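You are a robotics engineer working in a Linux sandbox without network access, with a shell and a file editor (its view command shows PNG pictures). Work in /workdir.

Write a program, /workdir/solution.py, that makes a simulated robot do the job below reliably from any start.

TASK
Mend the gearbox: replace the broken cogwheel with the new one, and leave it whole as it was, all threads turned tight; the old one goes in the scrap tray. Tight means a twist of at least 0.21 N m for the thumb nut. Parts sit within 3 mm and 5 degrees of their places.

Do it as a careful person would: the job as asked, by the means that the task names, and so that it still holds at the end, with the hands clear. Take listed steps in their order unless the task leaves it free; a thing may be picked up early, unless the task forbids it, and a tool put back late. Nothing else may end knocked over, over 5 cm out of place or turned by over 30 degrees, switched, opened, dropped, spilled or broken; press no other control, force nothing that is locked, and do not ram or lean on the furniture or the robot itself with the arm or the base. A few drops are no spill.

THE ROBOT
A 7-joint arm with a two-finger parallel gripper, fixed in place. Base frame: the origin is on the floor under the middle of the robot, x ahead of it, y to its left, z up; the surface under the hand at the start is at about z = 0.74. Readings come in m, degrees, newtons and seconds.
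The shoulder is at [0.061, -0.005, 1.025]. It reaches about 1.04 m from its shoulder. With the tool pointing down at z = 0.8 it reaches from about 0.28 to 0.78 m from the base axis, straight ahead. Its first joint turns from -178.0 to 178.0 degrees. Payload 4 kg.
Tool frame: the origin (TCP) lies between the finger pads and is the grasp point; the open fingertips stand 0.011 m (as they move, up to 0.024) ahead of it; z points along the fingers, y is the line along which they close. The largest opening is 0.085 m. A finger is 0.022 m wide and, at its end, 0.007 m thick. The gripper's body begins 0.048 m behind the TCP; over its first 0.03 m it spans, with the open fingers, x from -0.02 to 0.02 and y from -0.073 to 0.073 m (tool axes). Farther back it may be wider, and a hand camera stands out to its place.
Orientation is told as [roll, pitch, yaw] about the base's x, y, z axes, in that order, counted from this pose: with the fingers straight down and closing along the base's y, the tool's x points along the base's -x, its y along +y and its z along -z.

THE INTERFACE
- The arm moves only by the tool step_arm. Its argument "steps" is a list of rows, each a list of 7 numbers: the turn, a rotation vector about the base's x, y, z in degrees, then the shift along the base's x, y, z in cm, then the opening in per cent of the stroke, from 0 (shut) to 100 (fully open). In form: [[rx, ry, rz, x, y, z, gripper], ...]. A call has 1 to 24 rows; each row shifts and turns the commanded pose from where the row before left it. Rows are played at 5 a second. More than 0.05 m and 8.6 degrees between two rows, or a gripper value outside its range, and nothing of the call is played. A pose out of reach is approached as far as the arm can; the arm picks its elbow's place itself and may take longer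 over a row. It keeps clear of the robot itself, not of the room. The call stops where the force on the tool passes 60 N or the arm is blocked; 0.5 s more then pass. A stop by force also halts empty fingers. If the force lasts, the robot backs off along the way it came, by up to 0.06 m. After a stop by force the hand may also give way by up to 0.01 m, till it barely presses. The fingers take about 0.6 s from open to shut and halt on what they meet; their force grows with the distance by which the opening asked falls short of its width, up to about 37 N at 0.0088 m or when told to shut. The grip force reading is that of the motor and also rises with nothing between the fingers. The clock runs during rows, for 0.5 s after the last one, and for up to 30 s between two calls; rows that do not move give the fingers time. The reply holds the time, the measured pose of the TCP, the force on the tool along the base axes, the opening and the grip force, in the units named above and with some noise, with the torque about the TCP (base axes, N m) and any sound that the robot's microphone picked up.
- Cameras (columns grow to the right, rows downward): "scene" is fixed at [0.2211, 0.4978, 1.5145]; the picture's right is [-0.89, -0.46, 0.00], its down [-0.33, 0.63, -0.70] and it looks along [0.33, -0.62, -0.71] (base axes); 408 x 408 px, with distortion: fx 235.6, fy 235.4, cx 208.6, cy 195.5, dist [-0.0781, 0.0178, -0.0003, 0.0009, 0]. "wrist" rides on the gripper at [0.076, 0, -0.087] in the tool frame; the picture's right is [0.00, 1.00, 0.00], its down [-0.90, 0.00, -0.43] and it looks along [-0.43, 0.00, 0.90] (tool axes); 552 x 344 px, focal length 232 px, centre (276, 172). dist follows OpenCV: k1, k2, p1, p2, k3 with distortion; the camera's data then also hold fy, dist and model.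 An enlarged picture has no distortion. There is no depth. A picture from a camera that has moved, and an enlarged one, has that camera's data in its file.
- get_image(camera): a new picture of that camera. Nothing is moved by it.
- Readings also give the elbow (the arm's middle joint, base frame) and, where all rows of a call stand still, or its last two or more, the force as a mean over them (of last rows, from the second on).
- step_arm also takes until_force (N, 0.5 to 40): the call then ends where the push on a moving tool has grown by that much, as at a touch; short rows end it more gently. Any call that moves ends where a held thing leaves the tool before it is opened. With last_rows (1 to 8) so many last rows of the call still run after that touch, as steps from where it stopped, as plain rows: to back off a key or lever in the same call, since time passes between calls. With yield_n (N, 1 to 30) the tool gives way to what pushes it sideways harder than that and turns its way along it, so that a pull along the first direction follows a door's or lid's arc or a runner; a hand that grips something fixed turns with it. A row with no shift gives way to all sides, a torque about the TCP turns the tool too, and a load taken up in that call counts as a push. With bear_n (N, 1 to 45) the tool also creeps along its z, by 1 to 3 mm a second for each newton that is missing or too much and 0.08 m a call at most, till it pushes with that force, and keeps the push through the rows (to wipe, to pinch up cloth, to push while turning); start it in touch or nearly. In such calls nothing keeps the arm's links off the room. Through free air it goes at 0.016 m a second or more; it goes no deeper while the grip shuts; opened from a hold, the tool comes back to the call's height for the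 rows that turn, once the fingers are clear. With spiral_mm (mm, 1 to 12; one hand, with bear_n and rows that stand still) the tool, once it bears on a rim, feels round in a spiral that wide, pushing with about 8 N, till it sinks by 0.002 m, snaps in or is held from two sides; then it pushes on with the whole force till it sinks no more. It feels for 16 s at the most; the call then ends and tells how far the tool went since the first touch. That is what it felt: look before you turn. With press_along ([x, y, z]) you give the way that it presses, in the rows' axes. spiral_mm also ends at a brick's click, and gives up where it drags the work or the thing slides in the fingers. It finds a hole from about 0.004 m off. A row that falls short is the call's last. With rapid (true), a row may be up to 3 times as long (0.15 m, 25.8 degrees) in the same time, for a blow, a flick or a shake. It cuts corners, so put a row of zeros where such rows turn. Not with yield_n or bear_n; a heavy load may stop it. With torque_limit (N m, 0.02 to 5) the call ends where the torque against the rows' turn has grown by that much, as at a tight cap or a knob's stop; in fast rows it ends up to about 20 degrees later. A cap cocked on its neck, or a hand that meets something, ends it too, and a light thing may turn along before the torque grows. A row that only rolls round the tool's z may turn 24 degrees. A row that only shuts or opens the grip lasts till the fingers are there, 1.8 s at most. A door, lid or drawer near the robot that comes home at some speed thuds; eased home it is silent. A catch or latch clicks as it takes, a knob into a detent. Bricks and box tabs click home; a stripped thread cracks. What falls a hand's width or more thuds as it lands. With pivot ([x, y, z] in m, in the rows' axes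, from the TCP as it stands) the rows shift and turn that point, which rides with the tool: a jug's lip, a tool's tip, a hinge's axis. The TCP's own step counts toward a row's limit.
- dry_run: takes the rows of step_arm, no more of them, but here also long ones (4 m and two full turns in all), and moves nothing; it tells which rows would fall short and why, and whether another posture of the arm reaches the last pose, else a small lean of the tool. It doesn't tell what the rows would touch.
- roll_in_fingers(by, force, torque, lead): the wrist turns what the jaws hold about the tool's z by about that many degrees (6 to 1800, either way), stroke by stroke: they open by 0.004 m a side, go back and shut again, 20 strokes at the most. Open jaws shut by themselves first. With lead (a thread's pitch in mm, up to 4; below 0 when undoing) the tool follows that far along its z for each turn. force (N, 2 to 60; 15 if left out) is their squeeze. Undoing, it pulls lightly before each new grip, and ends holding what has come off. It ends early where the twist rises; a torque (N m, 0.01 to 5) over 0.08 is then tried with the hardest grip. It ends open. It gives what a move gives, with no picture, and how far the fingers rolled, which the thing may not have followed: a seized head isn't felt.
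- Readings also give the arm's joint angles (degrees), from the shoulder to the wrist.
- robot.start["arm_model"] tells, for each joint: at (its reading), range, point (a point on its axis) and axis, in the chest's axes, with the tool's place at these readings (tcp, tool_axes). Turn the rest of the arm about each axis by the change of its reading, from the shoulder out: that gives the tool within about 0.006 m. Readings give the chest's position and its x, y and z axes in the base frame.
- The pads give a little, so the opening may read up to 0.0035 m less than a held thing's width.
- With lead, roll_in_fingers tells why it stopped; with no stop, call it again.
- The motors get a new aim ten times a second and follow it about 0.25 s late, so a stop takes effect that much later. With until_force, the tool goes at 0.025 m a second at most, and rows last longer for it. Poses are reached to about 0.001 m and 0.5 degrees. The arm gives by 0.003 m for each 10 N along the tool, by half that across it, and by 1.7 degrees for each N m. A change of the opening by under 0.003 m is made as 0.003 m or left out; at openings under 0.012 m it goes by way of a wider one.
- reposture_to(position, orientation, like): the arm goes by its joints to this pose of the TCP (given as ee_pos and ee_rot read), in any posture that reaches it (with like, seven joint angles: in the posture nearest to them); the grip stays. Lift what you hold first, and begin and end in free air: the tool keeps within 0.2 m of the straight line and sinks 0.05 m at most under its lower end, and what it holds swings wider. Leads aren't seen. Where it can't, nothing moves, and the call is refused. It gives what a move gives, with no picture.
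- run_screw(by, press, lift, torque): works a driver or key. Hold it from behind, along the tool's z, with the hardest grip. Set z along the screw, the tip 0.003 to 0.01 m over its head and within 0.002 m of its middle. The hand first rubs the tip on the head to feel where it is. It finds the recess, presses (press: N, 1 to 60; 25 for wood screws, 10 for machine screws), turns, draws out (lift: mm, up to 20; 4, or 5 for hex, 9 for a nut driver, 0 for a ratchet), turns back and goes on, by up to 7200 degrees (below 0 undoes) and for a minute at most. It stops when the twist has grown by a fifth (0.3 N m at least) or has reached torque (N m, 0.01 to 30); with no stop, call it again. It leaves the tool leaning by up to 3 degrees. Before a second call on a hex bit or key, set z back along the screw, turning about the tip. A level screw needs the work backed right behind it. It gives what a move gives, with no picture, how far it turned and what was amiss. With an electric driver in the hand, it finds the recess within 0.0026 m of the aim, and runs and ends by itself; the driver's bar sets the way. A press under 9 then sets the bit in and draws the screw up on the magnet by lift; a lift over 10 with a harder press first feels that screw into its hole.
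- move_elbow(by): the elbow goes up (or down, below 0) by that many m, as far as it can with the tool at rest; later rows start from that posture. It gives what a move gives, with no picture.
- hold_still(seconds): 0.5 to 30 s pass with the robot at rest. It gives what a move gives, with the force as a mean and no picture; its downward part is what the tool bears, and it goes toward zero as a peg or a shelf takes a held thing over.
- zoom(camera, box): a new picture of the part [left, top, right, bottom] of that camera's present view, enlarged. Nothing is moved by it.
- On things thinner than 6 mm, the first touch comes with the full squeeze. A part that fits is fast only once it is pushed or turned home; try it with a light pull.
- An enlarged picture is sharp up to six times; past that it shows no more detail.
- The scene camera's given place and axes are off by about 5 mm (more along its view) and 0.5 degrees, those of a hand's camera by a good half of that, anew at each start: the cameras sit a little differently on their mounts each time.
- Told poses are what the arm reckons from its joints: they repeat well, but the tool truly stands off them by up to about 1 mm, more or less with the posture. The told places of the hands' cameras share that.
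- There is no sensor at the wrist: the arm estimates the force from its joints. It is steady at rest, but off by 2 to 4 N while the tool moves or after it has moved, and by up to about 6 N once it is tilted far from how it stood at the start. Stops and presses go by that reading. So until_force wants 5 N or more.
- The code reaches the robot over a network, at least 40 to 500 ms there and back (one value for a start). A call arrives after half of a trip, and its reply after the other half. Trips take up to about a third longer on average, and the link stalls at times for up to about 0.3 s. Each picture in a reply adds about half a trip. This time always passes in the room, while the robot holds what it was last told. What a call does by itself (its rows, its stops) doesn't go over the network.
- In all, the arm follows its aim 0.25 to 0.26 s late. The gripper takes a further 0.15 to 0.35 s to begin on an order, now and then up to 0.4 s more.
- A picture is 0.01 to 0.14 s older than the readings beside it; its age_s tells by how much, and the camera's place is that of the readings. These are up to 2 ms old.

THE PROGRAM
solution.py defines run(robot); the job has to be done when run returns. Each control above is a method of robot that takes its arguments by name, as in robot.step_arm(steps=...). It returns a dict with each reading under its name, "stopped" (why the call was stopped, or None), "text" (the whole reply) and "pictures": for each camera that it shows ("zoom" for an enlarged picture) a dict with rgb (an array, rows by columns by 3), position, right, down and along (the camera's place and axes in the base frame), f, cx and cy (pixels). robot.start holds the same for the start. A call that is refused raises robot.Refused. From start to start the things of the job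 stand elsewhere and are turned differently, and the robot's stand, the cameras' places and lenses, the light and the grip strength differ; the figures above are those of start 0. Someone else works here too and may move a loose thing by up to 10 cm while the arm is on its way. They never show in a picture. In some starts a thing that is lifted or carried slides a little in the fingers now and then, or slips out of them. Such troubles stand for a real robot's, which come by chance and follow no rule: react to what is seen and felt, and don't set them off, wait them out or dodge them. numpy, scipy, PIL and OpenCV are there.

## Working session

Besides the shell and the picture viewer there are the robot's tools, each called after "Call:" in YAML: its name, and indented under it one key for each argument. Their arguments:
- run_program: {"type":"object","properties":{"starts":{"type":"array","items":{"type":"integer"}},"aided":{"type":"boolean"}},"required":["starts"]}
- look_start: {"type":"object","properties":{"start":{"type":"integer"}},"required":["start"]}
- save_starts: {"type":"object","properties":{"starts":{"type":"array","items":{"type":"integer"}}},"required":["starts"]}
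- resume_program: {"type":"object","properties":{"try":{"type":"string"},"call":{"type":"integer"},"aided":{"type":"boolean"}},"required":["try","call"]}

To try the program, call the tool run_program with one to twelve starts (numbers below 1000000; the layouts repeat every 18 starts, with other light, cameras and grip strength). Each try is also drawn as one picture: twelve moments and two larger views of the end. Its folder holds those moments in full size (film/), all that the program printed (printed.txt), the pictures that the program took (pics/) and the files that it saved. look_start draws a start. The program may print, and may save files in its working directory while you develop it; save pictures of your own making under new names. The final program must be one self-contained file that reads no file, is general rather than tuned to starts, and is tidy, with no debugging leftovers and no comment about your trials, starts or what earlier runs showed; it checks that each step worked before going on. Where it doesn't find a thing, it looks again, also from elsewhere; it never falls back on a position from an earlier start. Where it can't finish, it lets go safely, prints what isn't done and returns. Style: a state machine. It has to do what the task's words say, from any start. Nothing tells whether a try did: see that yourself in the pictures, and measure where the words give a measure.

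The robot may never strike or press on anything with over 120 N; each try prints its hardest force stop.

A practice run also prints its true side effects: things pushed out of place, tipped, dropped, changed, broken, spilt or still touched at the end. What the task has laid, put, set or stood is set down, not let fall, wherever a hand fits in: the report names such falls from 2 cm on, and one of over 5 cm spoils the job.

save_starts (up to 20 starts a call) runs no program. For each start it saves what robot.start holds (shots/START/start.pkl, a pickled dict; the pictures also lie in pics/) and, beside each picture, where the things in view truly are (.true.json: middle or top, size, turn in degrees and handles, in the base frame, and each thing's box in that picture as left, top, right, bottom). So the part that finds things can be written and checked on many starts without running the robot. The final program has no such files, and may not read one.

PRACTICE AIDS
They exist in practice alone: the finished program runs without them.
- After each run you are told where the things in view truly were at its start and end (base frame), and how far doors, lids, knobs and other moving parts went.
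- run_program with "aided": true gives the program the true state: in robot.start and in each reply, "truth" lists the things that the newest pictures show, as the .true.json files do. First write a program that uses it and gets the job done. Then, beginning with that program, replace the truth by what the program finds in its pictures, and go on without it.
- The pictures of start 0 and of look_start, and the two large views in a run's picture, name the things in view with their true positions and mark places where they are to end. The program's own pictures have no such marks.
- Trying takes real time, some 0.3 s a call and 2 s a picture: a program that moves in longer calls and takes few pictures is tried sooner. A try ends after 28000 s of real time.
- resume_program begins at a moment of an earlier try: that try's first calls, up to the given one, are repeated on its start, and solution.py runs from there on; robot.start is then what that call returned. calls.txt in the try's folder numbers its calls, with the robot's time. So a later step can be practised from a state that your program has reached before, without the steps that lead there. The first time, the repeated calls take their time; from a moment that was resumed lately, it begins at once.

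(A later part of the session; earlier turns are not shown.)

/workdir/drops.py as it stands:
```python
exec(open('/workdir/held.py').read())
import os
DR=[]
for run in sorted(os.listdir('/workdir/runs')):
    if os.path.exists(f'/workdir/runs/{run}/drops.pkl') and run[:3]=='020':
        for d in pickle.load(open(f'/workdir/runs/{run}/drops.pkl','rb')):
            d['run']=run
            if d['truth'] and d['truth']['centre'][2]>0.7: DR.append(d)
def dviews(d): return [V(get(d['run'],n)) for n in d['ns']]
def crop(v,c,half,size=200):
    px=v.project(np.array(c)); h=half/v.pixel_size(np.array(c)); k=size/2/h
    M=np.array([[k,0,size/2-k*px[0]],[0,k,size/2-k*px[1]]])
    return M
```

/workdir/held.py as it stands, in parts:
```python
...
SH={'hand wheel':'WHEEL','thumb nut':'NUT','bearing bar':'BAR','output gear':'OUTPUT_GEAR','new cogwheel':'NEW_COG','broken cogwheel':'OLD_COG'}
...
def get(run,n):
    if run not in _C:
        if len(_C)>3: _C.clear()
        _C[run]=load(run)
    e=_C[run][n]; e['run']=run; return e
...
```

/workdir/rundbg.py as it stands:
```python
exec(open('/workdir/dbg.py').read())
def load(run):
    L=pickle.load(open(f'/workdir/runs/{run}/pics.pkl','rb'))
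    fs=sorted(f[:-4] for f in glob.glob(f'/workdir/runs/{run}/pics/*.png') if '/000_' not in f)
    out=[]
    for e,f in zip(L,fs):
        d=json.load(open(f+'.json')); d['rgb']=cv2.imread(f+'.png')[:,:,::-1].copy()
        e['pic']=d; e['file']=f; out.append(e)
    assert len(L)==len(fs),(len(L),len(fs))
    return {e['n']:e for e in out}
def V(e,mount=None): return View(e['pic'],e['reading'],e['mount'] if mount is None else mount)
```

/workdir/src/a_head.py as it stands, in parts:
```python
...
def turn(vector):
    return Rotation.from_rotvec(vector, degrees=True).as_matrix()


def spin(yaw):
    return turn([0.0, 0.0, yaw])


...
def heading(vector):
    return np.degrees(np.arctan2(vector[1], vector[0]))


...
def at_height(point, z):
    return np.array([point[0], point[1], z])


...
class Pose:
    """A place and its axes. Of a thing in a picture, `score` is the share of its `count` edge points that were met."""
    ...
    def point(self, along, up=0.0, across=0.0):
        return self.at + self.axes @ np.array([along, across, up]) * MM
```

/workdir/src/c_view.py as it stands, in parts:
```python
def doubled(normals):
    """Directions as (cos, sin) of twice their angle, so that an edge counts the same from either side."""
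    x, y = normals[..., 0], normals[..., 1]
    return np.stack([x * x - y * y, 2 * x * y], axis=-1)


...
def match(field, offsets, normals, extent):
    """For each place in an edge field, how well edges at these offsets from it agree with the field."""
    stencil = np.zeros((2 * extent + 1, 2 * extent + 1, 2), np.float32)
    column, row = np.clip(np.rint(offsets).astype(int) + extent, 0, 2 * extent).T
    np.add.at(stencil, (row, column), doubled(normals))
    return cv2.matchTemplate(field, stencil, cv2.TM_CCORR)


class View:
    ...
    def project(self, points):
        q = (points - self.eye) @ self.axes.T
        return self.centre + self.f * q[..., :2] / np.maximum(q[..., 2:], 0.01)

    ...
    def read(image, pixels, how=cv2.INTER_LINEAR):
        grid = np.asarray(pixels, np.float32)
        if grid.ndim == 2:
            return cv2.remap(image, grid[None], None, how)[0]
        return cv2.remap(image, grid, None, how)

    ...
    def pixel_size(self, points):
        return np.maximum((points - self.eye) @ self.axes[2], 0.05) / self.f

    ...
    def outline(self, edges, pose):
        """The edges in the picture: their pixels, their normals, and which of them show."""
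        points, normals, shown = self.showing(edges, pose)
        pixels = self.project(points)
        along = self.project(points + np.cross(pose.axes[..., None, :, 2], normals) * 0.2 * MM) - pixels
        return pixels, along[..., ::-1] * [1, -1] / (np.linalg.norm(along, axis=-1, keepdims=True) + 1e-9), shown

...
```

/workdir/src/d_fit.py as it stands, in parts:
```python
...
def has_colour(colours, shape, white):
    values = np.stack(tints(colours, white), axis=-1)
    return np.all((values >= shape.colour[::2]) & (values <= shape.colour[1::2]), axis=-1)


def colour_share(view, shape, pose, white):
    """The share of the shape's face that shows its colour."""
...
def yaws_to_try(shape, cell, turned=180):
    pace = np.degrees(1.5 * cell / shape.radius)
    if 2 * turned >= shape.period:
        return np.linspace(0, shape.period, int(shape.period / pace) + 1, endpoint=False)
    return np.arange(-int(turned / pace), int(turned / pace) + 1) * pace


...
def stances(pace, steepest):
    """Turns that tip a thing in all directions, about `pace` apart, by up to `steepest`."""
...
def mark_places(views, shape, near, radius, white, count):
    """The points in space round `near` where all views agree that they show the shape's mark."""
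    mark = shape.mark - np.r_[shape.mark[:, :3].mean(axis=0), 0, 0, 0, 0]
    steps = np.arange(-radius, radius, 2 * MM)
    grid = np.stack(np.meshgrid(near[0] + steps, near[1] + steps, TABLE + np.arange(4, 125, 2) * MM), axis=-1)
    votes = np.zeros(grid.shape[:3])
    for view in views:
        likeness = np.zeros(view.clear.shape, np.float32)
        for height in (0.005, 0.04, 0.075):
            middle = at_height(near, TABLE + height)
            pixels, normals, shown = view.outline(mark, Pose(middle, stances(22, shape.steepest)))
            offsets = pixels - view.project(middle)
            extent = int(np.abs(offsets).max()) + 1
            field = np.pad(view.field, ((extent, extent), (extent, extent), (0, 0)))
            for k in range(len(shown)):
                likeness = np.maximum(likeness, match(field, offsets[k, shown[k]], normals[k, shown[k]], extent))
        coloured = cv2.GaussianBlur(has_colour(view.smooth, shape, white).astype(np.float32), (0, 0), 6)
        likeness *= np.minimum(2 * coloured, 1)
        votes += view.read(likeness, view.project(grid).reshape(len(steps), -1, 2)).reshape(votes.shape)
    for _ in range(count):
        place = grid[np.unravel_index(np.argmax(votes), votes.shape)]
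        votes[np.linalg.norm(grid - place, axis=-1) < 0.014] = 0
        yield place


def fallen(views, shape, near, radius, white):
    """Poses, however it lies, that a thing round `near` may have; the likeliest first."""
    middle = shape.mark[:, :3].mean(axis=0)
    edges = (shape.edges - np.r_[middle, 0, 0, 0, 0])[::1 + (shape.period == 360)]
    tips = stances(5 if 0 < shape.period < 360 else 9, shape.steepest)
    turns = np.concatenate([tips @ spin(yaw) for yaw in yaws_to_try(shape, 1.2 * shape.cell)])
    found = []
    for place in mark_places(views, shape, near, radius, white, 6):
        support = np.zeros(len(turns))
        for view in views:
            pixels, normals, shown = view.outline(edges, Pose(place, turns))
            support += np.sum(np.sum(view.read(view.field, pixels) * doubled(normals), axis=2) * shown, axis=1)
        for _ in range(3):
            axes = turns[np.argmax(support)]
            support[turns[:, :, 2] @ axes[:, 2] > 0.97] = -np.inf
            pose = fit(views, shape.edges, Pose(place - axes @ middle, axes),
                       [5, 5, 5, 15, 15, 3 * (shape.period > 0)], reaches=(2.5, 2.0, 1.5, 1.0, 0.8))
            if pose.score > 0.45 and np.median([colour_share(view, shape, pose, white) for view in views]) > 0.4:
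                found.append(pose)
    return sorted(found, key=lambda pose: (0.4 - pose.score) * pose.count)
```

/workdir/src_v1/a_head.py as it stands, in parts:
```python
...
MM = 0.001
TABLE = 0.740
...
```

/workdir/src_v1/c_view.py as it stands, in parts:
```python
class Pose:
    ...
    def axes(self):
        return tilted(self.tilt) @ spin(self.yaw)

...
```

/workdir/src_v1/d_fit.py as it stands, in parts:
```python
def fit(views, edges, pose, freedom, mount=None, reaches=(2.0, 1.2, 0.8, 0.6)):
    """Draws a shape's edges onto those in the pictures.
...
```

```bash
cd /workdir; cat held.py | head -40; cat > t17.py <<'E'
exec(open('/workdir/drops.py').read())
import sys
cv2.setNumThreads(2)
for i in map(int,sys.argv[1:]):
    d=DR[i]; vs=dviews(d); shape=globals()[SH[d['part']]]; white=get(d['run'],d['ns'][0])['white']; c=np.array(d['truth']['centre'])
    P=list(mark_places(vs,shape,d['last'],0.13,white,6))
    print(i,d['part'],d['truth']['tilt'],d['loc'],'places',[np.round((p-c)*1000).astype(int).tolist() for p in P if np.linalg.norm(p-c)<0.02],[k for k,p in enumerate(P) if np.linalg.norm(p-c)<0.02])
    for name,ax in (('up',np.eye(3)),('flip',turn([180,0,0]))):
        p=fit(vs,shape.edges,Pose(c-ax@[0,0,shape.height/2],ax),[5,5,5,15,15,0],reaches=(2.5,2,1.5,1,.8))
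        print('    ',name,'s%.2f n%d ev%.0f'%(p.score,p.count,(p.score-0.4)*p.count),np.round((p.point(0,shape.height*500)-c)*1000,1),round(p.slope),[round(colour_share(v,shape,p,white),2) for v in vs])
E
python3 t17.py 1 2 3 23 36 30 4 17 26 32 6 12 31 37 58
```

```text
exec(open('/workdir/rundbg.py').read())
SH={'hand wheel':'WHEEL','thumb nut':'NUT','bearing bar':'BAR','output gear':'OUTPUT_GEAR','new cogwheel':'NEW_COG','broken cogwheel':'OLD_COG'}
HT={'hand wheel':16,'thumb nut':15,'bearing bar':10,'output gear':25,'new cogwheel':37,'broken cogwheel':37}
_C={}
def get(run,n):
    if run not in _C:
        if len(_C)>3: _C.clear()
        _C[run]=load(run)
    e=_C[run][n]; e['run']=run; return e
def truth_pose(e,near=None):
    nm=e['part'].replace('new ',''); tcp=np.array(e['reading']['ee_pos']) if near is None else near
    t=sorted(T(e,nm),key=lambda t:np.linalg.norm(np.array(t['centre'])-tcp))[0]
    return Pose(np.array(t['centre'])-[0,0,HT[e['part']]/2000],t['yaw']),t['tilt']
held=pickle.load(open('held.pkl','rb'))
1 hand wheel 0 [-41.0, 105.0, 8.0] places [] []
     up s0.78 n226 ev87 [-0.1  1.3  0.1] 3 [1.0, 1.0, 1.0, 1.0]
     flip s0.48 n386 ev29 [ 0.   1.3 -1.7] 178 [1.0, 1.0, 1.0, 1.0]
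2 hand wheel 0 [-65.0, 137.0, 8.0] places [] []
     up s0.75 n221 ev77 [-0.1  1.1 -0.2] 4 [1.0, 1.0, 1.0, 1.0]
     flip s0.46 n382 ev23 [-0.1  1.2 -1.6] 178 [1.0, 1.0, 1.0, 1.0]
3 hand wheel 0 [-51.0, 1.0, 79.0] places [] []
     up s0.77 n229 ev85 [-0.8  1.1  0.3] 1 [1.0, 1.0, 1.0, 1.0]
     flip s0.40 n391 ev-1 [-0.6  0.9 -1.3] 178 [1.0, 1.0, 1.0, 1.0]
23 hand wheel 0 [-53.0, -0.0, 79.0] places [] []
     up s0.73 n232 ev77 [ 0.1 -0.2  0.6] 0 [1.0, 1.0, 1.0, 1.0]
     flip s0.40 n392 ev-2 [ 0.3 -0.3 -1. ] 179 [1.0, 1.0, 1.0, 1.0]
36 hand wheel 0 [-52.0, -1.0, 79.0] places [] []
     up s0.84 n232 ev103 [-0.4 -0.4  0.3] 0 [1.0, 1.0, 1.0, 1.0]
     flip s0.39 n391 ev-3 [-0.3 -0.5 -1.3] 179 [1.0, 1.0, 1.0, 1.0]
30 hand wheel 30 [-40.0, -2.0, 83.0] places [] []
     up s0.36 n231 ev-10 [-0.3 -0.7  0.2] 5 [1.0, 1.0, 1.0, 1.0]
     flip s0.24 n390 ev-61 [-0.8 -1.  -1.6] 178 [1.0, 1.0, 1.0, 0.97]
4 thumb nut 0 [-162.0, 38.0, 7.0] places [[-2, 3, 5], [-2, 3, 19], [8, -3, -3], [-12, 9, -3], [4, 13, -3]] [0, 1, 2, 3, 4]
     up s0.78 n314 ev120 [-1.4  1.5  1.3] 2 [1.0, 1.0, 0.9, 1.0]
     flip s0.38 n475 ev-11 [ 0.9  0.5 -1.5] 175 [1.0, 1.0, 0.95, 1.0]
17 thumb nut 0 [114.0, -95.0, 7.0] places [[1, -2, 5], [3, 0, 19]] [0, 1]
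     up s0.96 n312 ev175 [ 0.7 -0.4  0.8] 1 [1.0, 1.0, 1.0, 1.0]
     flip s0.58 n474 ev85 [ 0.6 -0.2  4.6] 178 [1.0, 1.0, 1.0, 1.0]
26 thumb nut 0 [196.0, 5.0, 7.0] places [[-1, -1, 5]] [0]
     up s0.89 n312 ev154 [-0.2 -1.1  0.3] 1 [1.0, 1.0, 1.0, 1.0]
     flip s0.35 n472 ev-22 [ 0.6 -0.6  0.3] 178 [0.97, 0.95, 0.95, 1.0]
32 thumb nut 0 [100.0, -10.0, 74.0] places [] []
     up s0.77 n312 ev115 [-0.1 -0.6 -0.5] 1 [1.0, 1.0, 1.0, 1.0]
     flip s0.36 n474 ev-20 [0.5 0.1 1.5] 173 [1.0, 1.0, 0.9, 1.0]
6 thumb nut 90 [103.0, 124.0, 13.0] places [] []
     up s0.42 n286 ev6 [ 0.  -0.  -1.8] 5 [0.93, 1.0, 0.88, 1.0]
     flip s0.37 n435 ev-14 [0.2 0.4 0.1] 178 [0.9, 1.0, 0.82, 0.9]
12 thumb nut 90 [187.0, -31.0, 13.0] places [] []
     up s0.40 n313 ev-1 [-0.5 -0.1 -0.3] 4 [0.8, 1.0, 1.0, 1.0]
     flip s0.43 n471 ev15 [-0.2 -0.2  1.3] 178 [0.82, 1.0, 1.0, 1.0]
31 thumb nut 90 [-113.0, 86.0, 13.0] places [[-1, -1, -3], [-5, -5, 11]] [0, 5]
     up s0.37 n312 ev-9 [ 0.6 -0.3 -0.7] 8 [0.85, 0.93, 0.95, 1.0]
     flip s0.45 n474 ev22 [ 0.  -0.7  0.8] 176 [1.0, 0.9, 0.82, 1.0]
37 thumb nut 39 [-109.0, 3.0, 77.0] places [[-4, 2, -7], [10, 2, -1], [-4, -6, 7]] [0, 1, 2]
     up s0.43 n314 ev9 [-0.7 -0.5 -1.5] 4 [1.0, 1.0, 1.0, 1.0]
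     flip s0.34 n475 ev-30 [-0.3 -0.1  0.6] 176 [0.93, 1.0, 0.88, 1.0]
58 thumb nut 180 [114.0, 41.0, 26.0] places [] []
     up s0.60 n311 ev63 [-0.9 -1.1 -2.5] 15 [0.78, 1.0, 1.0, 0.62]
     flip s0.58 n474 ev83 [-0.2 -0.4 -0.5] 179 [0.68, 1.0, 1.0, 0.62]
```

```bash
cd /workdir; cat > t18.py <<'E'
exec(open('/workdir/drops.py').read())
import sys
from multiprocessing import Pool
cv2.setNumThreads(1)
def places(views, shape, near, radius, white, count):
    mark = shape.mark - np.r_[shape.mark[:, :3].mean(axis=0), 0, 0, 0, 0]
    steps = np.arange(-radius, radius, 2 * MM)
    grid = np.stack(np.meshgrid(near[0] + steps, near[1] + steps, TABLE + np.arange(4, 125, 2) * MM), axis=-1)
    PW=(0.5,1.0); votes = np.zeros((4,)+grid.shape[:3])
    for view in views:
        likeness = np.zeros((2,)+view.clear.shape, np.float32)
        for height in (0.005, 0.04, 0.075):
            middle = at_height(near, TABLE + height)
            pixels, normals, shown = view.outline(mark, Pose(middle, stances(22, shape.steepest)))
            offsets = pixels - view.project(middle)
            extent = int(np.abs(offsets).max()) + 1
            field = np.pad(view.field, ((extent, extent), (extent, extent), (0, 0)))
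            for k in range(len(shown)):
                m=match(field, offsets[k, shown[k]], normals[k, shown[k]], extent)
                for j,p in enumerate(PW): likeness[j] = np.maximum(likeness[j], m/shown[k].sum()**p)
        col=has_colour(view.smooth, shape, white).astype(np.float32)
        coloured = cv2.GaussianBlur(col, (0, 0), 6)
        px=view.project(grid).reshape(len(steps), -1, 2)
        for j in range(2):
            votes[j] += view.read(likeness[j]*np.minimum(2 * coloured, 1), px).reshape(votes.shape[1:])
            votes[2+j] += view.read(likeness[j]*coloured**2, px).reshape(votes.shape[1:])
    out=[]
    for v in votes:
        o=[]
        for _ in range(count):
            place = grid[np.unravel_index(np.argmax(v), v.shape)]
            v[np.linalg.norm(grid - place, axis=-1) < 0.014] = 0
            o.append(place)
        out.append(o)
    return out
def one(i):
    d=DR[i]; vs=dviews(d); shape=globals()[SH[d['part']]]; white=get(d['run'],d['ns'][0])['white']; c=np.array(d['truth']['centre'])
    if np.linalg.norm((c-d['last'])[:2])>0.125: return None
    s=f"{i} {d['part']} {d['truth']['tilt']}"
    for P in places(vs,shape,d['last'],0.13,white,12):
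        e=[np.linalg.norm(p-c)*1000 for p in P]; k=[k for k,x in enumerate(e) if x<9]
        s+=f" | {k[0]}:{e[k[0]]:.0f}" if k else ' | -'
    return s
if __name__=='__main__':
    idx=[i for i,d in enumerate(DR) if any(a in d['part'] or a==str(i) for a in sys.argv[1:])]
    with Pool(2) as P: R=P.map(one,idx,4)
    for i,r in sorted(zip(idx,R),key=lambda q:DR[q[0]]['part']):
        if r: print(r)
E
time python3 t18.py wheel nut
```

```text
14 broken cogwheel 18 | - | - | - | -
43 broken cogwheel 0 | - | - | - | -
44 broken cogwheel 0 | - | - | - | -
45 broken cogwheel 0 | - | - | - | -
46 broken cogwheel 7 | - | - | - | -
53 broken cogwheel 21 | - | - | - | -
61 broken cogwheel 0 | - | - | - | -
62 broken cogwheel 20 | - | - | - | -
0 hand wheel 0 | 0:4 | 0:4 | 0:4 | 0:4
1 hand wheel 0 | 0:4 | 0:4 | 0:4 | 0:4
2 hand wheel 0 | - | 0:4 | 0:4 | 0:4
3 hand wheel 0 | 2:2 | 0:2 | 0:2 | 0:2
16 hand wheel 180 | 0:1 | 0:1 | 0:1 | 0:1
23 hand wheel 0 | 5:1 | 0:1 | 0:1 | 0:1
24 hand wheel 180 | 0:2 | 0:2 | 0:2 | 0:2
30 hand wheel 30 | - | 5:1 | 4:4 | 0:1
36 hand wheel 0 | 1:1 | 0:1 | 0:1 | 0:1
48 hand wheel 180 | 0:3 | 0:1 | 0:3 | 0:1
57 hand wheel 180 | 0:2 | 0:2 | 0:2 | 0:2
9 new cogwheel 59 | - | - | - | -
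15 new cogwheel 45 | - | - | - | -
22 new cogwheel 18 | - | - | - | -
29 new cogwheel 180 | - | - | - | -
35 new cogwheel 18 | - | - | - | -
47 new cogwheel 53 | - | - | - | -
54 new cogwheel 0 | - | - | - | -
55 new cogwheel 0 | - | - | - | -
56 new cogwheel 180 | - | - | - | -
63 new cogwheel 33 | - | - | - | -
4 thumb nut 0 | 0:3 | 0:3 | 0:4 | 0:4
6 thumb nut 90 | - | - | - | -
11 thumb nut 180 | 0:1 | 0:1 | 0:1 | 0:1
12 thumb nut 90 | - | - | - | -
17 thumb nut 0 | 0:5 | 0:3 | 0:3 | 0:3
18 thumb nut 90 | 1:3 | 2:6 | 0:2 | 0:2
25 thumb nut 12 | 0:1 | 0:1 | 0:1 | 0:1
26 thumb nut 0 | 0:3 | 0:3 | 1:3 | 0:3
27 thumb nut 180 | 0:2 | 0:2 | 0:2 | 0:2
31 thumb nut 90 | 0:2 | 0:3 | 0:2 | 0:3
32 thumb nut 0 | - | 3:1 | - | 8:1
37 thumb nut 39 | 0:1 | 0:1 | 0:1 | 0:1
49 thumb nut 180 | 0:3 | 0:1 | 0:3 | 0:1
50 thumb nut 180 | 0:3 | 0:2 | 0:2 | 0:2
58 thumb nut 180 | 10:0 | - | - | -/workdir/t18.py:20: RuntimeWarning: invalid value encountered in divide
  for j,p in enumerate(PW): likeness[j] = np.maximum(likeness[j], m/shown[k].sum()**p)
/workdir/t18.py:20: RuntimeWarning: invalid value encountered in divide
  for j,p in enumerate(PW): likeness[j] = np.maximum(likeness[j], m/shown[k].sum()**p)

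real	5m4.306s
user	9m38.638s
sys	0m4.585s
```

```bash
cd /workdir; cat > t19.py <<'E'
exec(open('/workdir/drops.py').read())
import sys
rows=[]
for i in map(int,sys.argv[1:]):
    d=DR[i]; vs=dviews(d); c=np.array(d['truth']['centre']); r=[]
    r.append(cv2.resize((vs[0].rgb[:,:,::-1]*255).astype(np.uint8),(320,200)))
    for v in vs:
        r.append(cv2.warpAffine((v.rgb[:,:,::-1]*255).astype(np.uint8),crop(v,c,0.03),(200,200),flags=cv2.INTER_CUBIC))
    rows.append(np.hstack(r))
cv2.imwrite('v/a.png',np.vstack(rows))
E
python3 t19.py 6 12 32 58
```

```text
(no output)
```

View /workdir/v/a.png

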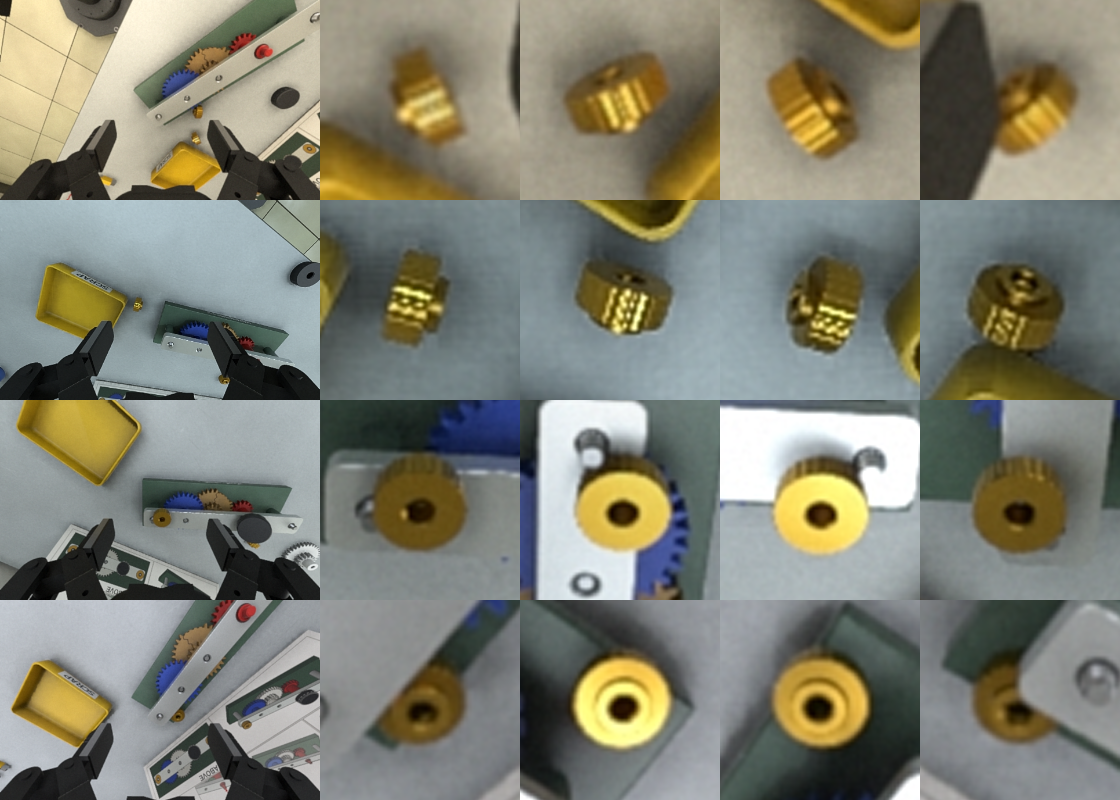

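```bash
cd /workdir; python3 - <<'E'
s=open('src/d_fit.py').read()
old=s[s.index("            for k in range(len(shown)):\n                likeness"):s.index("        votes += view.read(likeness")]
new='''            for k in range(len(shown)):
                agreement = match(field, offsets[k, shown[k]], normals[k, shown[k]], extent)
                likeness = np.maximum(likeness, agreement / max(shown[k].sum(), 20))
        coloured = has_colour(view.smooth, shape, white).astype(np.float32)
        within, around = (cv2.GaussianBlur(coloured, (0, 0), float(k * shape.radius / view.pixel_size(near)))
                          for k in (0.4, 1.5))
        likeness *= (within * (1.1 - around)) ** 2
'''
s=s.replace(old,new).replace("white, 6):","white, 8):")
open('src/d_fit.py','w').write(s)
E
timeout 570 python3 t16.py 'hand wheel' nut
```

```text
0 hand wheel 0 off105 20s rank [0] e1.5/0 s0.84 ev97
1 hand wheel 0 off84 20s rank [0] e1.7/4 s0.76 ev82
2 hand wheel 0 off93 20s rank [0] e1.1/4 s0.76 ev81 | bad e103 sl100 s0.46 ev20
3 hand wheel 0 off1 20s rank [0] e1.4/1 s0.81 ev95 | bad e88 sl94 s0.47 ev22
16 hand wheel 180 off58 20s rank [0] e0.9/-3 s0.79 ev151 | bad e32 sl72 s0.48 ev19
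23 hand wheel 0 off4 20s rank [0] e0.6/0 s0.74 ev79
24 hand wheel 180 off64 19s rank []  | bad e118 sl89 s0.46 ev21
30 hand wheel 30 off6 18s rank [0] e1.9/0 s0.67 ev61
36 hand wheel 0 off1 18s rank [0] e0.7/0 s0.83 ev101
48 hand wheel 180 off38 19s rank [0] e1.1/-2 s0.77 ev145
57 hand wheel 180 off18 19s rank [0] e0.4/-0 s0.86 ev182
4 thumb nut 0 off11 18s rank []  | bad e5 sl178 s0.53 ev62
6 thumb nut 90 off122 18s rank []  | bad e4 sl162 s0.50 ev45
11 thumb nut 180 off60 18s rank [0] e0.5/-0 s0.78 ev180 | bad e1 sl167 s0.61 ev100
12 thumb nut 90 off45 18s rank []  | bad e4 sl162 s0.47 ev34
17 thumb nut 0 off35 18s rank []  | bad e5 sl177 s0.60 ev94
18 thumb nut 90 off103 18s rank []  | bad e1 sl160 s0.48 ev34
25 thumb nut 12 off28 16s rank [0] e0.5/0 s0.83 ev136
26 thumb nut 0 off76 18s rank []  | bad e162 sl133 s0.51 ev49
27 thumb nut 180 off32 16s rank [1]  | bad e1 sl172 s0.60 ev96
31 thumb nut 90 off51 17s rank []  | bad e3 sl168 s0.48 ev36
32 thumb nut 0 off3 17s rank [0] e0.7/2 s0.76 ev112
37 thumb nut 39 off5 17s rank [0] e0.7/2 s0.77 ev114
49 thumb nut 180 off42 17s rank [0] e2.2/-2 s0.61 ev102 | bad e2 sl173 s0.55 ev72
50 thumb nut 180 off32 17s rank [0] e1.5/-0 s0.66 ev124 | bad e1 sl172 s0.55 ev71
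58 thumb nut 180 off39 17s rank []  | bad e105 sl122 s0.51 ev50
```

```bash
cd /workdir; cat > t17.py <<'E'
exec(open('/workdir/drops.py').read())
import sys
cv2.setNumThreads(2)
rows=[]
for i in map(int,sys.argv[1:]):
    d=DR[i]; vs=dviews(d); shape=globals()[SH[d['part']]]; white=get(d['run'],d['ns'][0])['white']; c=np.array(d['truth']['centre'])
    R=[]
    for a in range(0,360,20):
        ax=turn(d['truth']['tilt']*spin(a)[:,0])
        R.append(fit(vs,shape.edges,Pose(c-ax@[0,0,shape.height/2],ax),[5,5,5,15,15,0],reaches=(2.5,2,1.5,1,.8)))
    R.sort(key=lambda p:-p.score)
    print(i,[('s%.2f n%d ev%.0f'%(p.score,p.count,(p.score-0.4)*p.count),np.round((p.point(0,shape.height*500)-c)*1000).tolist(),round(p.slope),round(heading(p.axes[:,2]))) for p in R[:3]])
    r=[]
    for v in vs:
        M=crop(v,c,0.025,250); im=cv2.warpAffine((v.rgb[:,:,::-1]*255).astype(np.uint8),M,(250,250),flags=cv2.INTER_CUBIC)
        px,_,sh=v.outline(shape.edges,R[0])
        for q in px[sh]: cv2.circle(im,tuple(np.rint(M@[*q,1]).astype(int)),1,(0,255,0),-1)
        r.append(im)
    rows.append(np.hstack(r))
cv2.imwrite('v/a.png',np.vstack(rows))
E
python3 t17.py 6 12 18 31
```

```text
6 [('s0.66 n355 ev91', [-1.0, 1.0, 1.0], 90, 64), ('s0.56 n355 ev57', [-1.0, 1.0, 1.0], 90, 58), ('s0.42 n254 ev6', [-0.0, 1.0, -0.0], 88, -167)]
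12 [('s0.77 n377 ev138', [-1.0, -0.0, 0.0], 90, -76), ('s0.74 n357 ev122', [-1.0, -0.0, -0.0], 89, -77), ('s0.39 n396 ev-4', [-1.0, -0.0, -2.0], 92, 75)]
18 [('s0.78 n366 ev141', [1.0, 0.0, 1.0], 90, -172), ('s0.70 n365 ev110', [0.0, 1.0, 1.0], 90, -176), ('s0.48 n378 ev30', [-0.0, -1.0, -1.0], 91, 14)]
31 [('s0.67 n398 ev109', [-0.0, -1.0, 2.0], 89, -176), ('s0.67 n397 ev109', [-0.0, -1.0, 1.0], 90, -178), ('s0.42 n398 ev10', [-1.0, -0.0, -0.0], 92, -13)]
```

View /workdir/v/a.png

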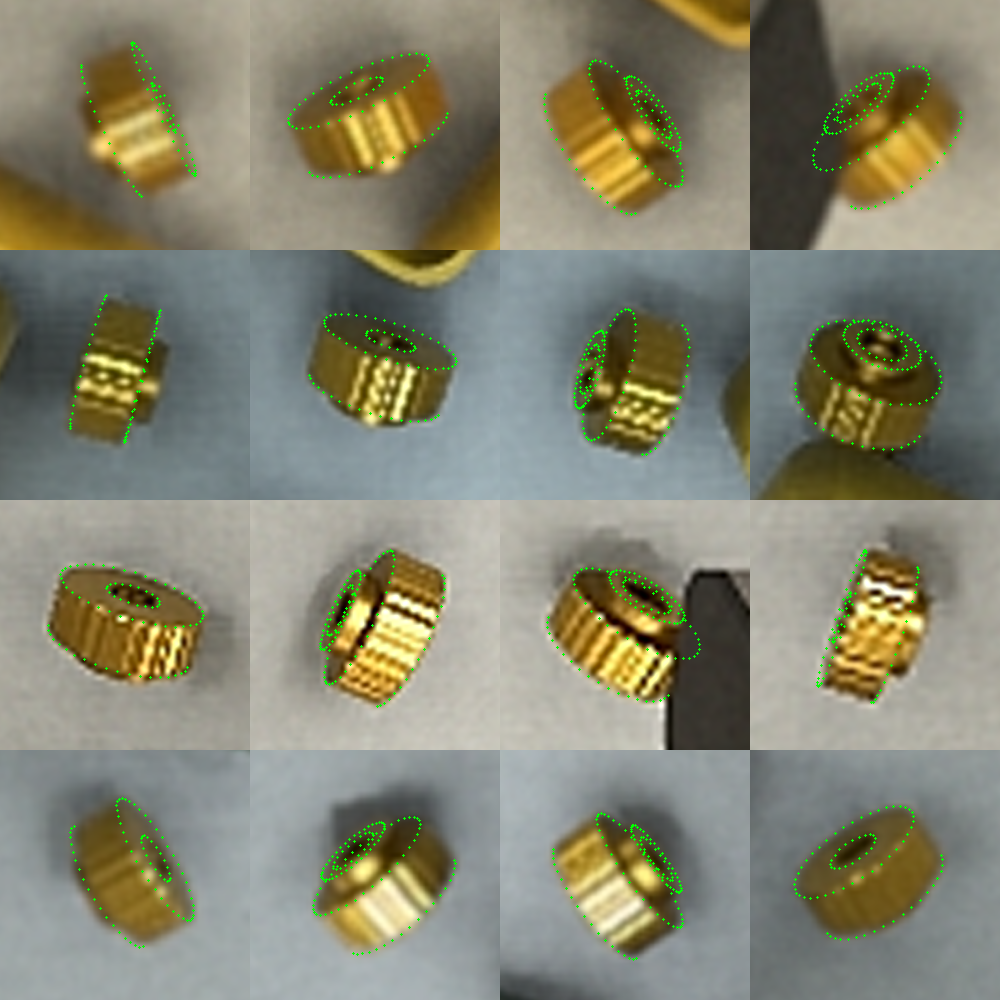

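```bash
cd /workdir; python3 - <<'E'
s=open('src/d_fit.py').read()
i=s.index("def fallen(")
s=s[:i]+'''def fallen(views, shape, near, radius, white):
    """Poses, however it lies, that a thing round `near` may have; the likeliest first."""
    middle = shape.mark[:, :3].mean(axis=0)
    edges = (shape.edges - np.r_[middle, 0, 0, 0, 0])[::3 if shape.period else 2]
    tips = stances(5 if 0 < shape.period < 360 else 9, shape.steepest)
    turns = np.concatenate([tips @ spin(yaw) for yaw in yaws_to_try(shape, 1.2 * shape.cell)])
    shifts = (np.array(list(np.ndindex(3, 3, 3))) - 1) * [1.5, 1.5, 3.0] * MM
    found = []
    for place in mark_places(views, shape, near, radius, white, 6):
        support, count = np.zeros((len(turns), len(shifts))), 10
        for view in views:
            pixels, normals, shown = view.outline(edges, Pose(place, turns))
            pixels, wanted = pixels.astype(np.float32), (doubled(normals) * shown[..., None]).astype(np.float32)
            count += shown.sum(axis=1, keepdims=True)
            for k, shift in enumerate((view.project(place + shifts) - view.project(place)).astype(np.float32)):
                support[:, k] += np.einsum('tpc,tpc->t', view.read(view.field, pixels + shift), wanted)
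        support /= count
        for _ in range(3):
            which, k = np.unravel_index(np.argmax(support), support.shape)
            axes = turns[which]
            support[turns[:, :, 2] @ axes[:, 2] > 0.97] = -np.inf
            pose = fit(views, shape.edges, Pose(place + shifts[k] - axes @ middle, axes),
                       [5, 5, 5, 15, 15, 3 * (shape.period > 0)], reaches=(2.5, 2.0, 1.5, 1.0, 0.8))
            if pose.score > 0.45 and np.median([colour_share(view, shape, pose, white) for view in views]) > 0.4:
                found.append(pose)
    return sorted(found, key=lambda pose: (0.4 - pose.score) * pose.count)
'''
open('src/d_fit.py','w').write(s)
E
(python3 t16.py > v/t16.txt 2>&1 &); sleep 575; cat v/t16.txt
```

```text
7 bearing bar 0 off2 22s rank [0] e0.9/0 s0.80 ev299
8 bearing bar 35 off28 22s rank [0] e1.5/1 s0.54 ev99
13 bearing bar 39 off34 23s rank [0] e2.0/-2 s0.55 ev127
19 bearing bar 174 off48 22s rank []  | bad e1 sl6 s0.82 ev350
28 bearing bar 36 off2 23s rank [] 
33 bearing bar 0 off0 22s rank [] 
34 bearing bar 0 off1 23s rank [] 
39 bearing bar 0 off87 22s rank [] 
40 bearing bar 0 off5 22s rank [0] e0.4/0 s0.73 ev267
41 bearing bar 163 off44 22s rank []  | bad e1 sl17 s0.65 ev208
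51 bearing bar 22 off34 22s rank [0] e1.8/-2 s0.67 ev236
59 bearing bar 35 off28 23s rank [0] e0.9/-5 s0.63 ev196 | bad e1 sl43 s0.55 ev133
14 broken cogwheel 18 off14 9s rank [0] e0.2/-0 s0.71 ev275
43 broken cogwheel 0 off70 9s rank [0] e0.8/1 s0.78 ev334
44 broken cogwheel 0 off36 9s rank [0] e0.6/0 s0.76 ev320
45 broken cogwheel 0 off8 9s rank [0] e0.7/0 s0.75 ev312
46 broken cogwheel 7 off26 9s rank [0] e1.0/0 s0.75 ev315
53 broken cogwheel 21 off4 9s rank [0] e1.1/0 s0.67 ev244
61 broken cogwheel 0 off3 9s rank [0] e0.4/0 s0.74 ev305
62 broken cogwheel 20 off34 9s rank [0] e0.8/-0 s0.72 ev286
0 hand wheel 0 off105 18s rank [0] e1.5/0 s0.87 ev102 | bad e2 sl37 s0.60 ev40
1 hand wheel 0 off84 18s rank [0] e1.3/3 s0.78 ev86 | bad e2 sl10 s0.63 ev53
2 hand wheel 0 off93 18s rank [0] e1.1/3 s0.73 ev73 | bad e2 sl7 s0.70 ev66
3 hand wheel 0 off1 19s rank [0] e1.4/1 s0.81 ev95
16 hand wheel 180 off58 20s rank [0] e0.9/-2 s0.77 ev144 | bad e2 sl7 s0.74 ev77
23 hand wheel 0 off4 18s rank [0] e0.5/1 s0.74 ev78
24 hand wheel 180 off64 18s rank [] 
30 hand wheel 30 off6 17s rank [0] e1.9/0 s0.67 ev61
36 hand wheel 0 off1 18s rank [0] e0.7/0 s0.83 ev101
48 hand wheel 180 off38 19s rank [0] e1.2/-2 s0.76 ev142 | bad e2 sl5 s0.62 ev52
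57 hand wheel 180 off18 19s rank [0] e0.4/-0 s0.87 ev184 | bad e2 sl4 s0.72 ev75
9 new cogwheel 59 off26 9s rank [] 
15 new cogwheel 45 off45 9s rank [0] e1.2/-1 s0.78 ev327
22 new cogwheel 18 off6 9s rank [0] e0.5/-0 s0.86 ev414
29 new cogwheel 180 off124 9s rank [] 
35 new cogwheel 18 off4 9s rank [0] e0.8/-0 s0.74 ev308
47 new cogwheel 53 off14 9s rank [] 
54 new cogwheel 0 off15 9s rank [0] e1.2/1 s0.71 ev279
55 new cogwheel 0 off11 9s rank [0] e1.3/1 s0.79 ev346
56 new cogwheel 180 off105 9s rank [] 
63 new cogwheel 33 off10 9s rank [] 
20 output gear 59 off8 9s rank [0] e0.5/0 s0.65 ev191
42 output gear 19 off29 9s rank [0] e0.7/0 s0.74 ev277
52 output gear 56 off32 9s rank [0] e1.9/-0 s0.51 ev90
60 output gear 180 off47 9s rank []  | bad e16 sl0 s0.55 ev124
4 thumb nut 0 off11 16s rank [0] e2.5/4 s0.81 ev127
6 thumb nut 90 off122 16s rank [1]  | bad e72 sl86 s0.64 ev106
11 thumb nut 180 off60 16s rank [0] e0.3/-2 s0.78 ev180 | bad e4 sl3 s0.84 ev137
12 thumb nut 90 off45 17s rank [0] e0.9/0 s0.74 ev151 | bad e42 sl59 s0.53 ev40
17 thumb nut 0 off35 17s rank [0] e1.2/1 s0.96 ev176
18 thumb nut 90 off103 17s rank [0] e1.2/0 s0.78 ev139 | bad e4 sl90 s0.58 ev68
25 thumb nut 12 off28 16s rank [0] e0.6/1 s0.84 ev138
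26 thumb nut 0 off76 15s rank [0] e1.1/1 s0.92 ev161 | bad e163 sl54 s0.57 ev63
27 thumb nut 180 off32 15s rank [0] e1.4/-1 s0.73 ev155 | bad e3 sl0 s0.82 ev131
31 thumb nut 90 off51 15s rank [0] e1.4/0 s0.68 ev111 | bad e3 sl81 s0.55 ev61
32 thumb nut 0 off3 15s rank [0] e0.7/2 s0.78 ev118
37 thumb nut 39 off5 16s rank [0] e0.7/2 s0.78 ev119 | bad e10 sl2 s0.49 ev27
49 thumb nut 180 off42 16s rank [0] e2.2/-2 s0.62 ev103 | bad e3 sl2 s0.73 ev103
50 thumb nut 180 off32 16s rank []  | bad e3 sl3 s0.76 ev113
58 thumb nut 180 off39 16s rank [0] e0.5/-3 s0.58 ev84 | bad e5 sl2 s0.63 ev72
```

```bash
cd /workdir; cat > t17.py <<'E'
exec(open('/workdir/drops.py').read())
import sys
cv2.setNumThreads(2)
rows=[]
for i in map(int,sys.argv[1:]):
    d=DR[i]; vs=dviews(d); shape=globals()[SH[d['part']]]; white=get(d['run'],d['ns'][0])['white']; c=np.array(d['truth']['centre'])
    R=[]
    for a in range(0,360,15 if 10<d['truth']['tilt']<170 else 360):
        for y in ((0,3.7,7.4) if 0<shape.period<360 else (d['truth']['yaw'],) if shape.period else (0,)):
            ax=turn(d['truth']['tilt']*spin(a)[:,0])@spin(y)
            R.append(fit(vs,shape.edges,Pose(c-ax@[0,0,shape.height/2],ax),[5,5,5,15,15,3*(shape.period>0)],reaches=(2.5,1.5,.8)))
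    p=max(R,key=lambda p:p.score); m=p.at+p.axes@shape.mark[:,:3].mean(0)
    P=list(mark_places(vs,shape,d['last'],0.13,white,20)); e=[np.linalg.norm(q-m)*1000 for q in P]
    print(i,'s%.2f'%p.score,round(p.slope),[round(colour_share(v,shape,p,white),2) for v in vs],[(k,round(x)) for k,x in enumerate(e) if x<15])
    r=[]
    for v in vs:
        M=crop(v,c,shape.radius*1.4,160); im=cv2.warpAffine((v.rgb[:,:,::-1]*255).astype(np.uint8),M,(160,160),flags=cv2.INTER_CUBIC)
        r.append(im)
    rows.append(np.hstack(r))
cv2.imwrite('v/a.png',np.vstack([np.hstack(rows[k:k+2]) for k in (0,2,4)]))
E
python3 t17.py 24 9 47 63 28 39
```

```text
24 s0.83 180 [1.0, 1.0, 1.0, 1.0] []
9 s0.42 59 [1.0, 1.0, 1.0, 1.0] []
47 s0.55 53 [1.0, 0.85, 1.0, 1.0] [(6, 2)]
63 s0.66 33 [1.0, 1.0, 1.0, 1.0] [(7, 0)]
28 s0.49 37 [0.99, 1.0, 1.0, 1.0] [(0, 1)]
39 s0.73 1 [0.98, 0.89, 0.92, 1.0] [(6, 3)]
```

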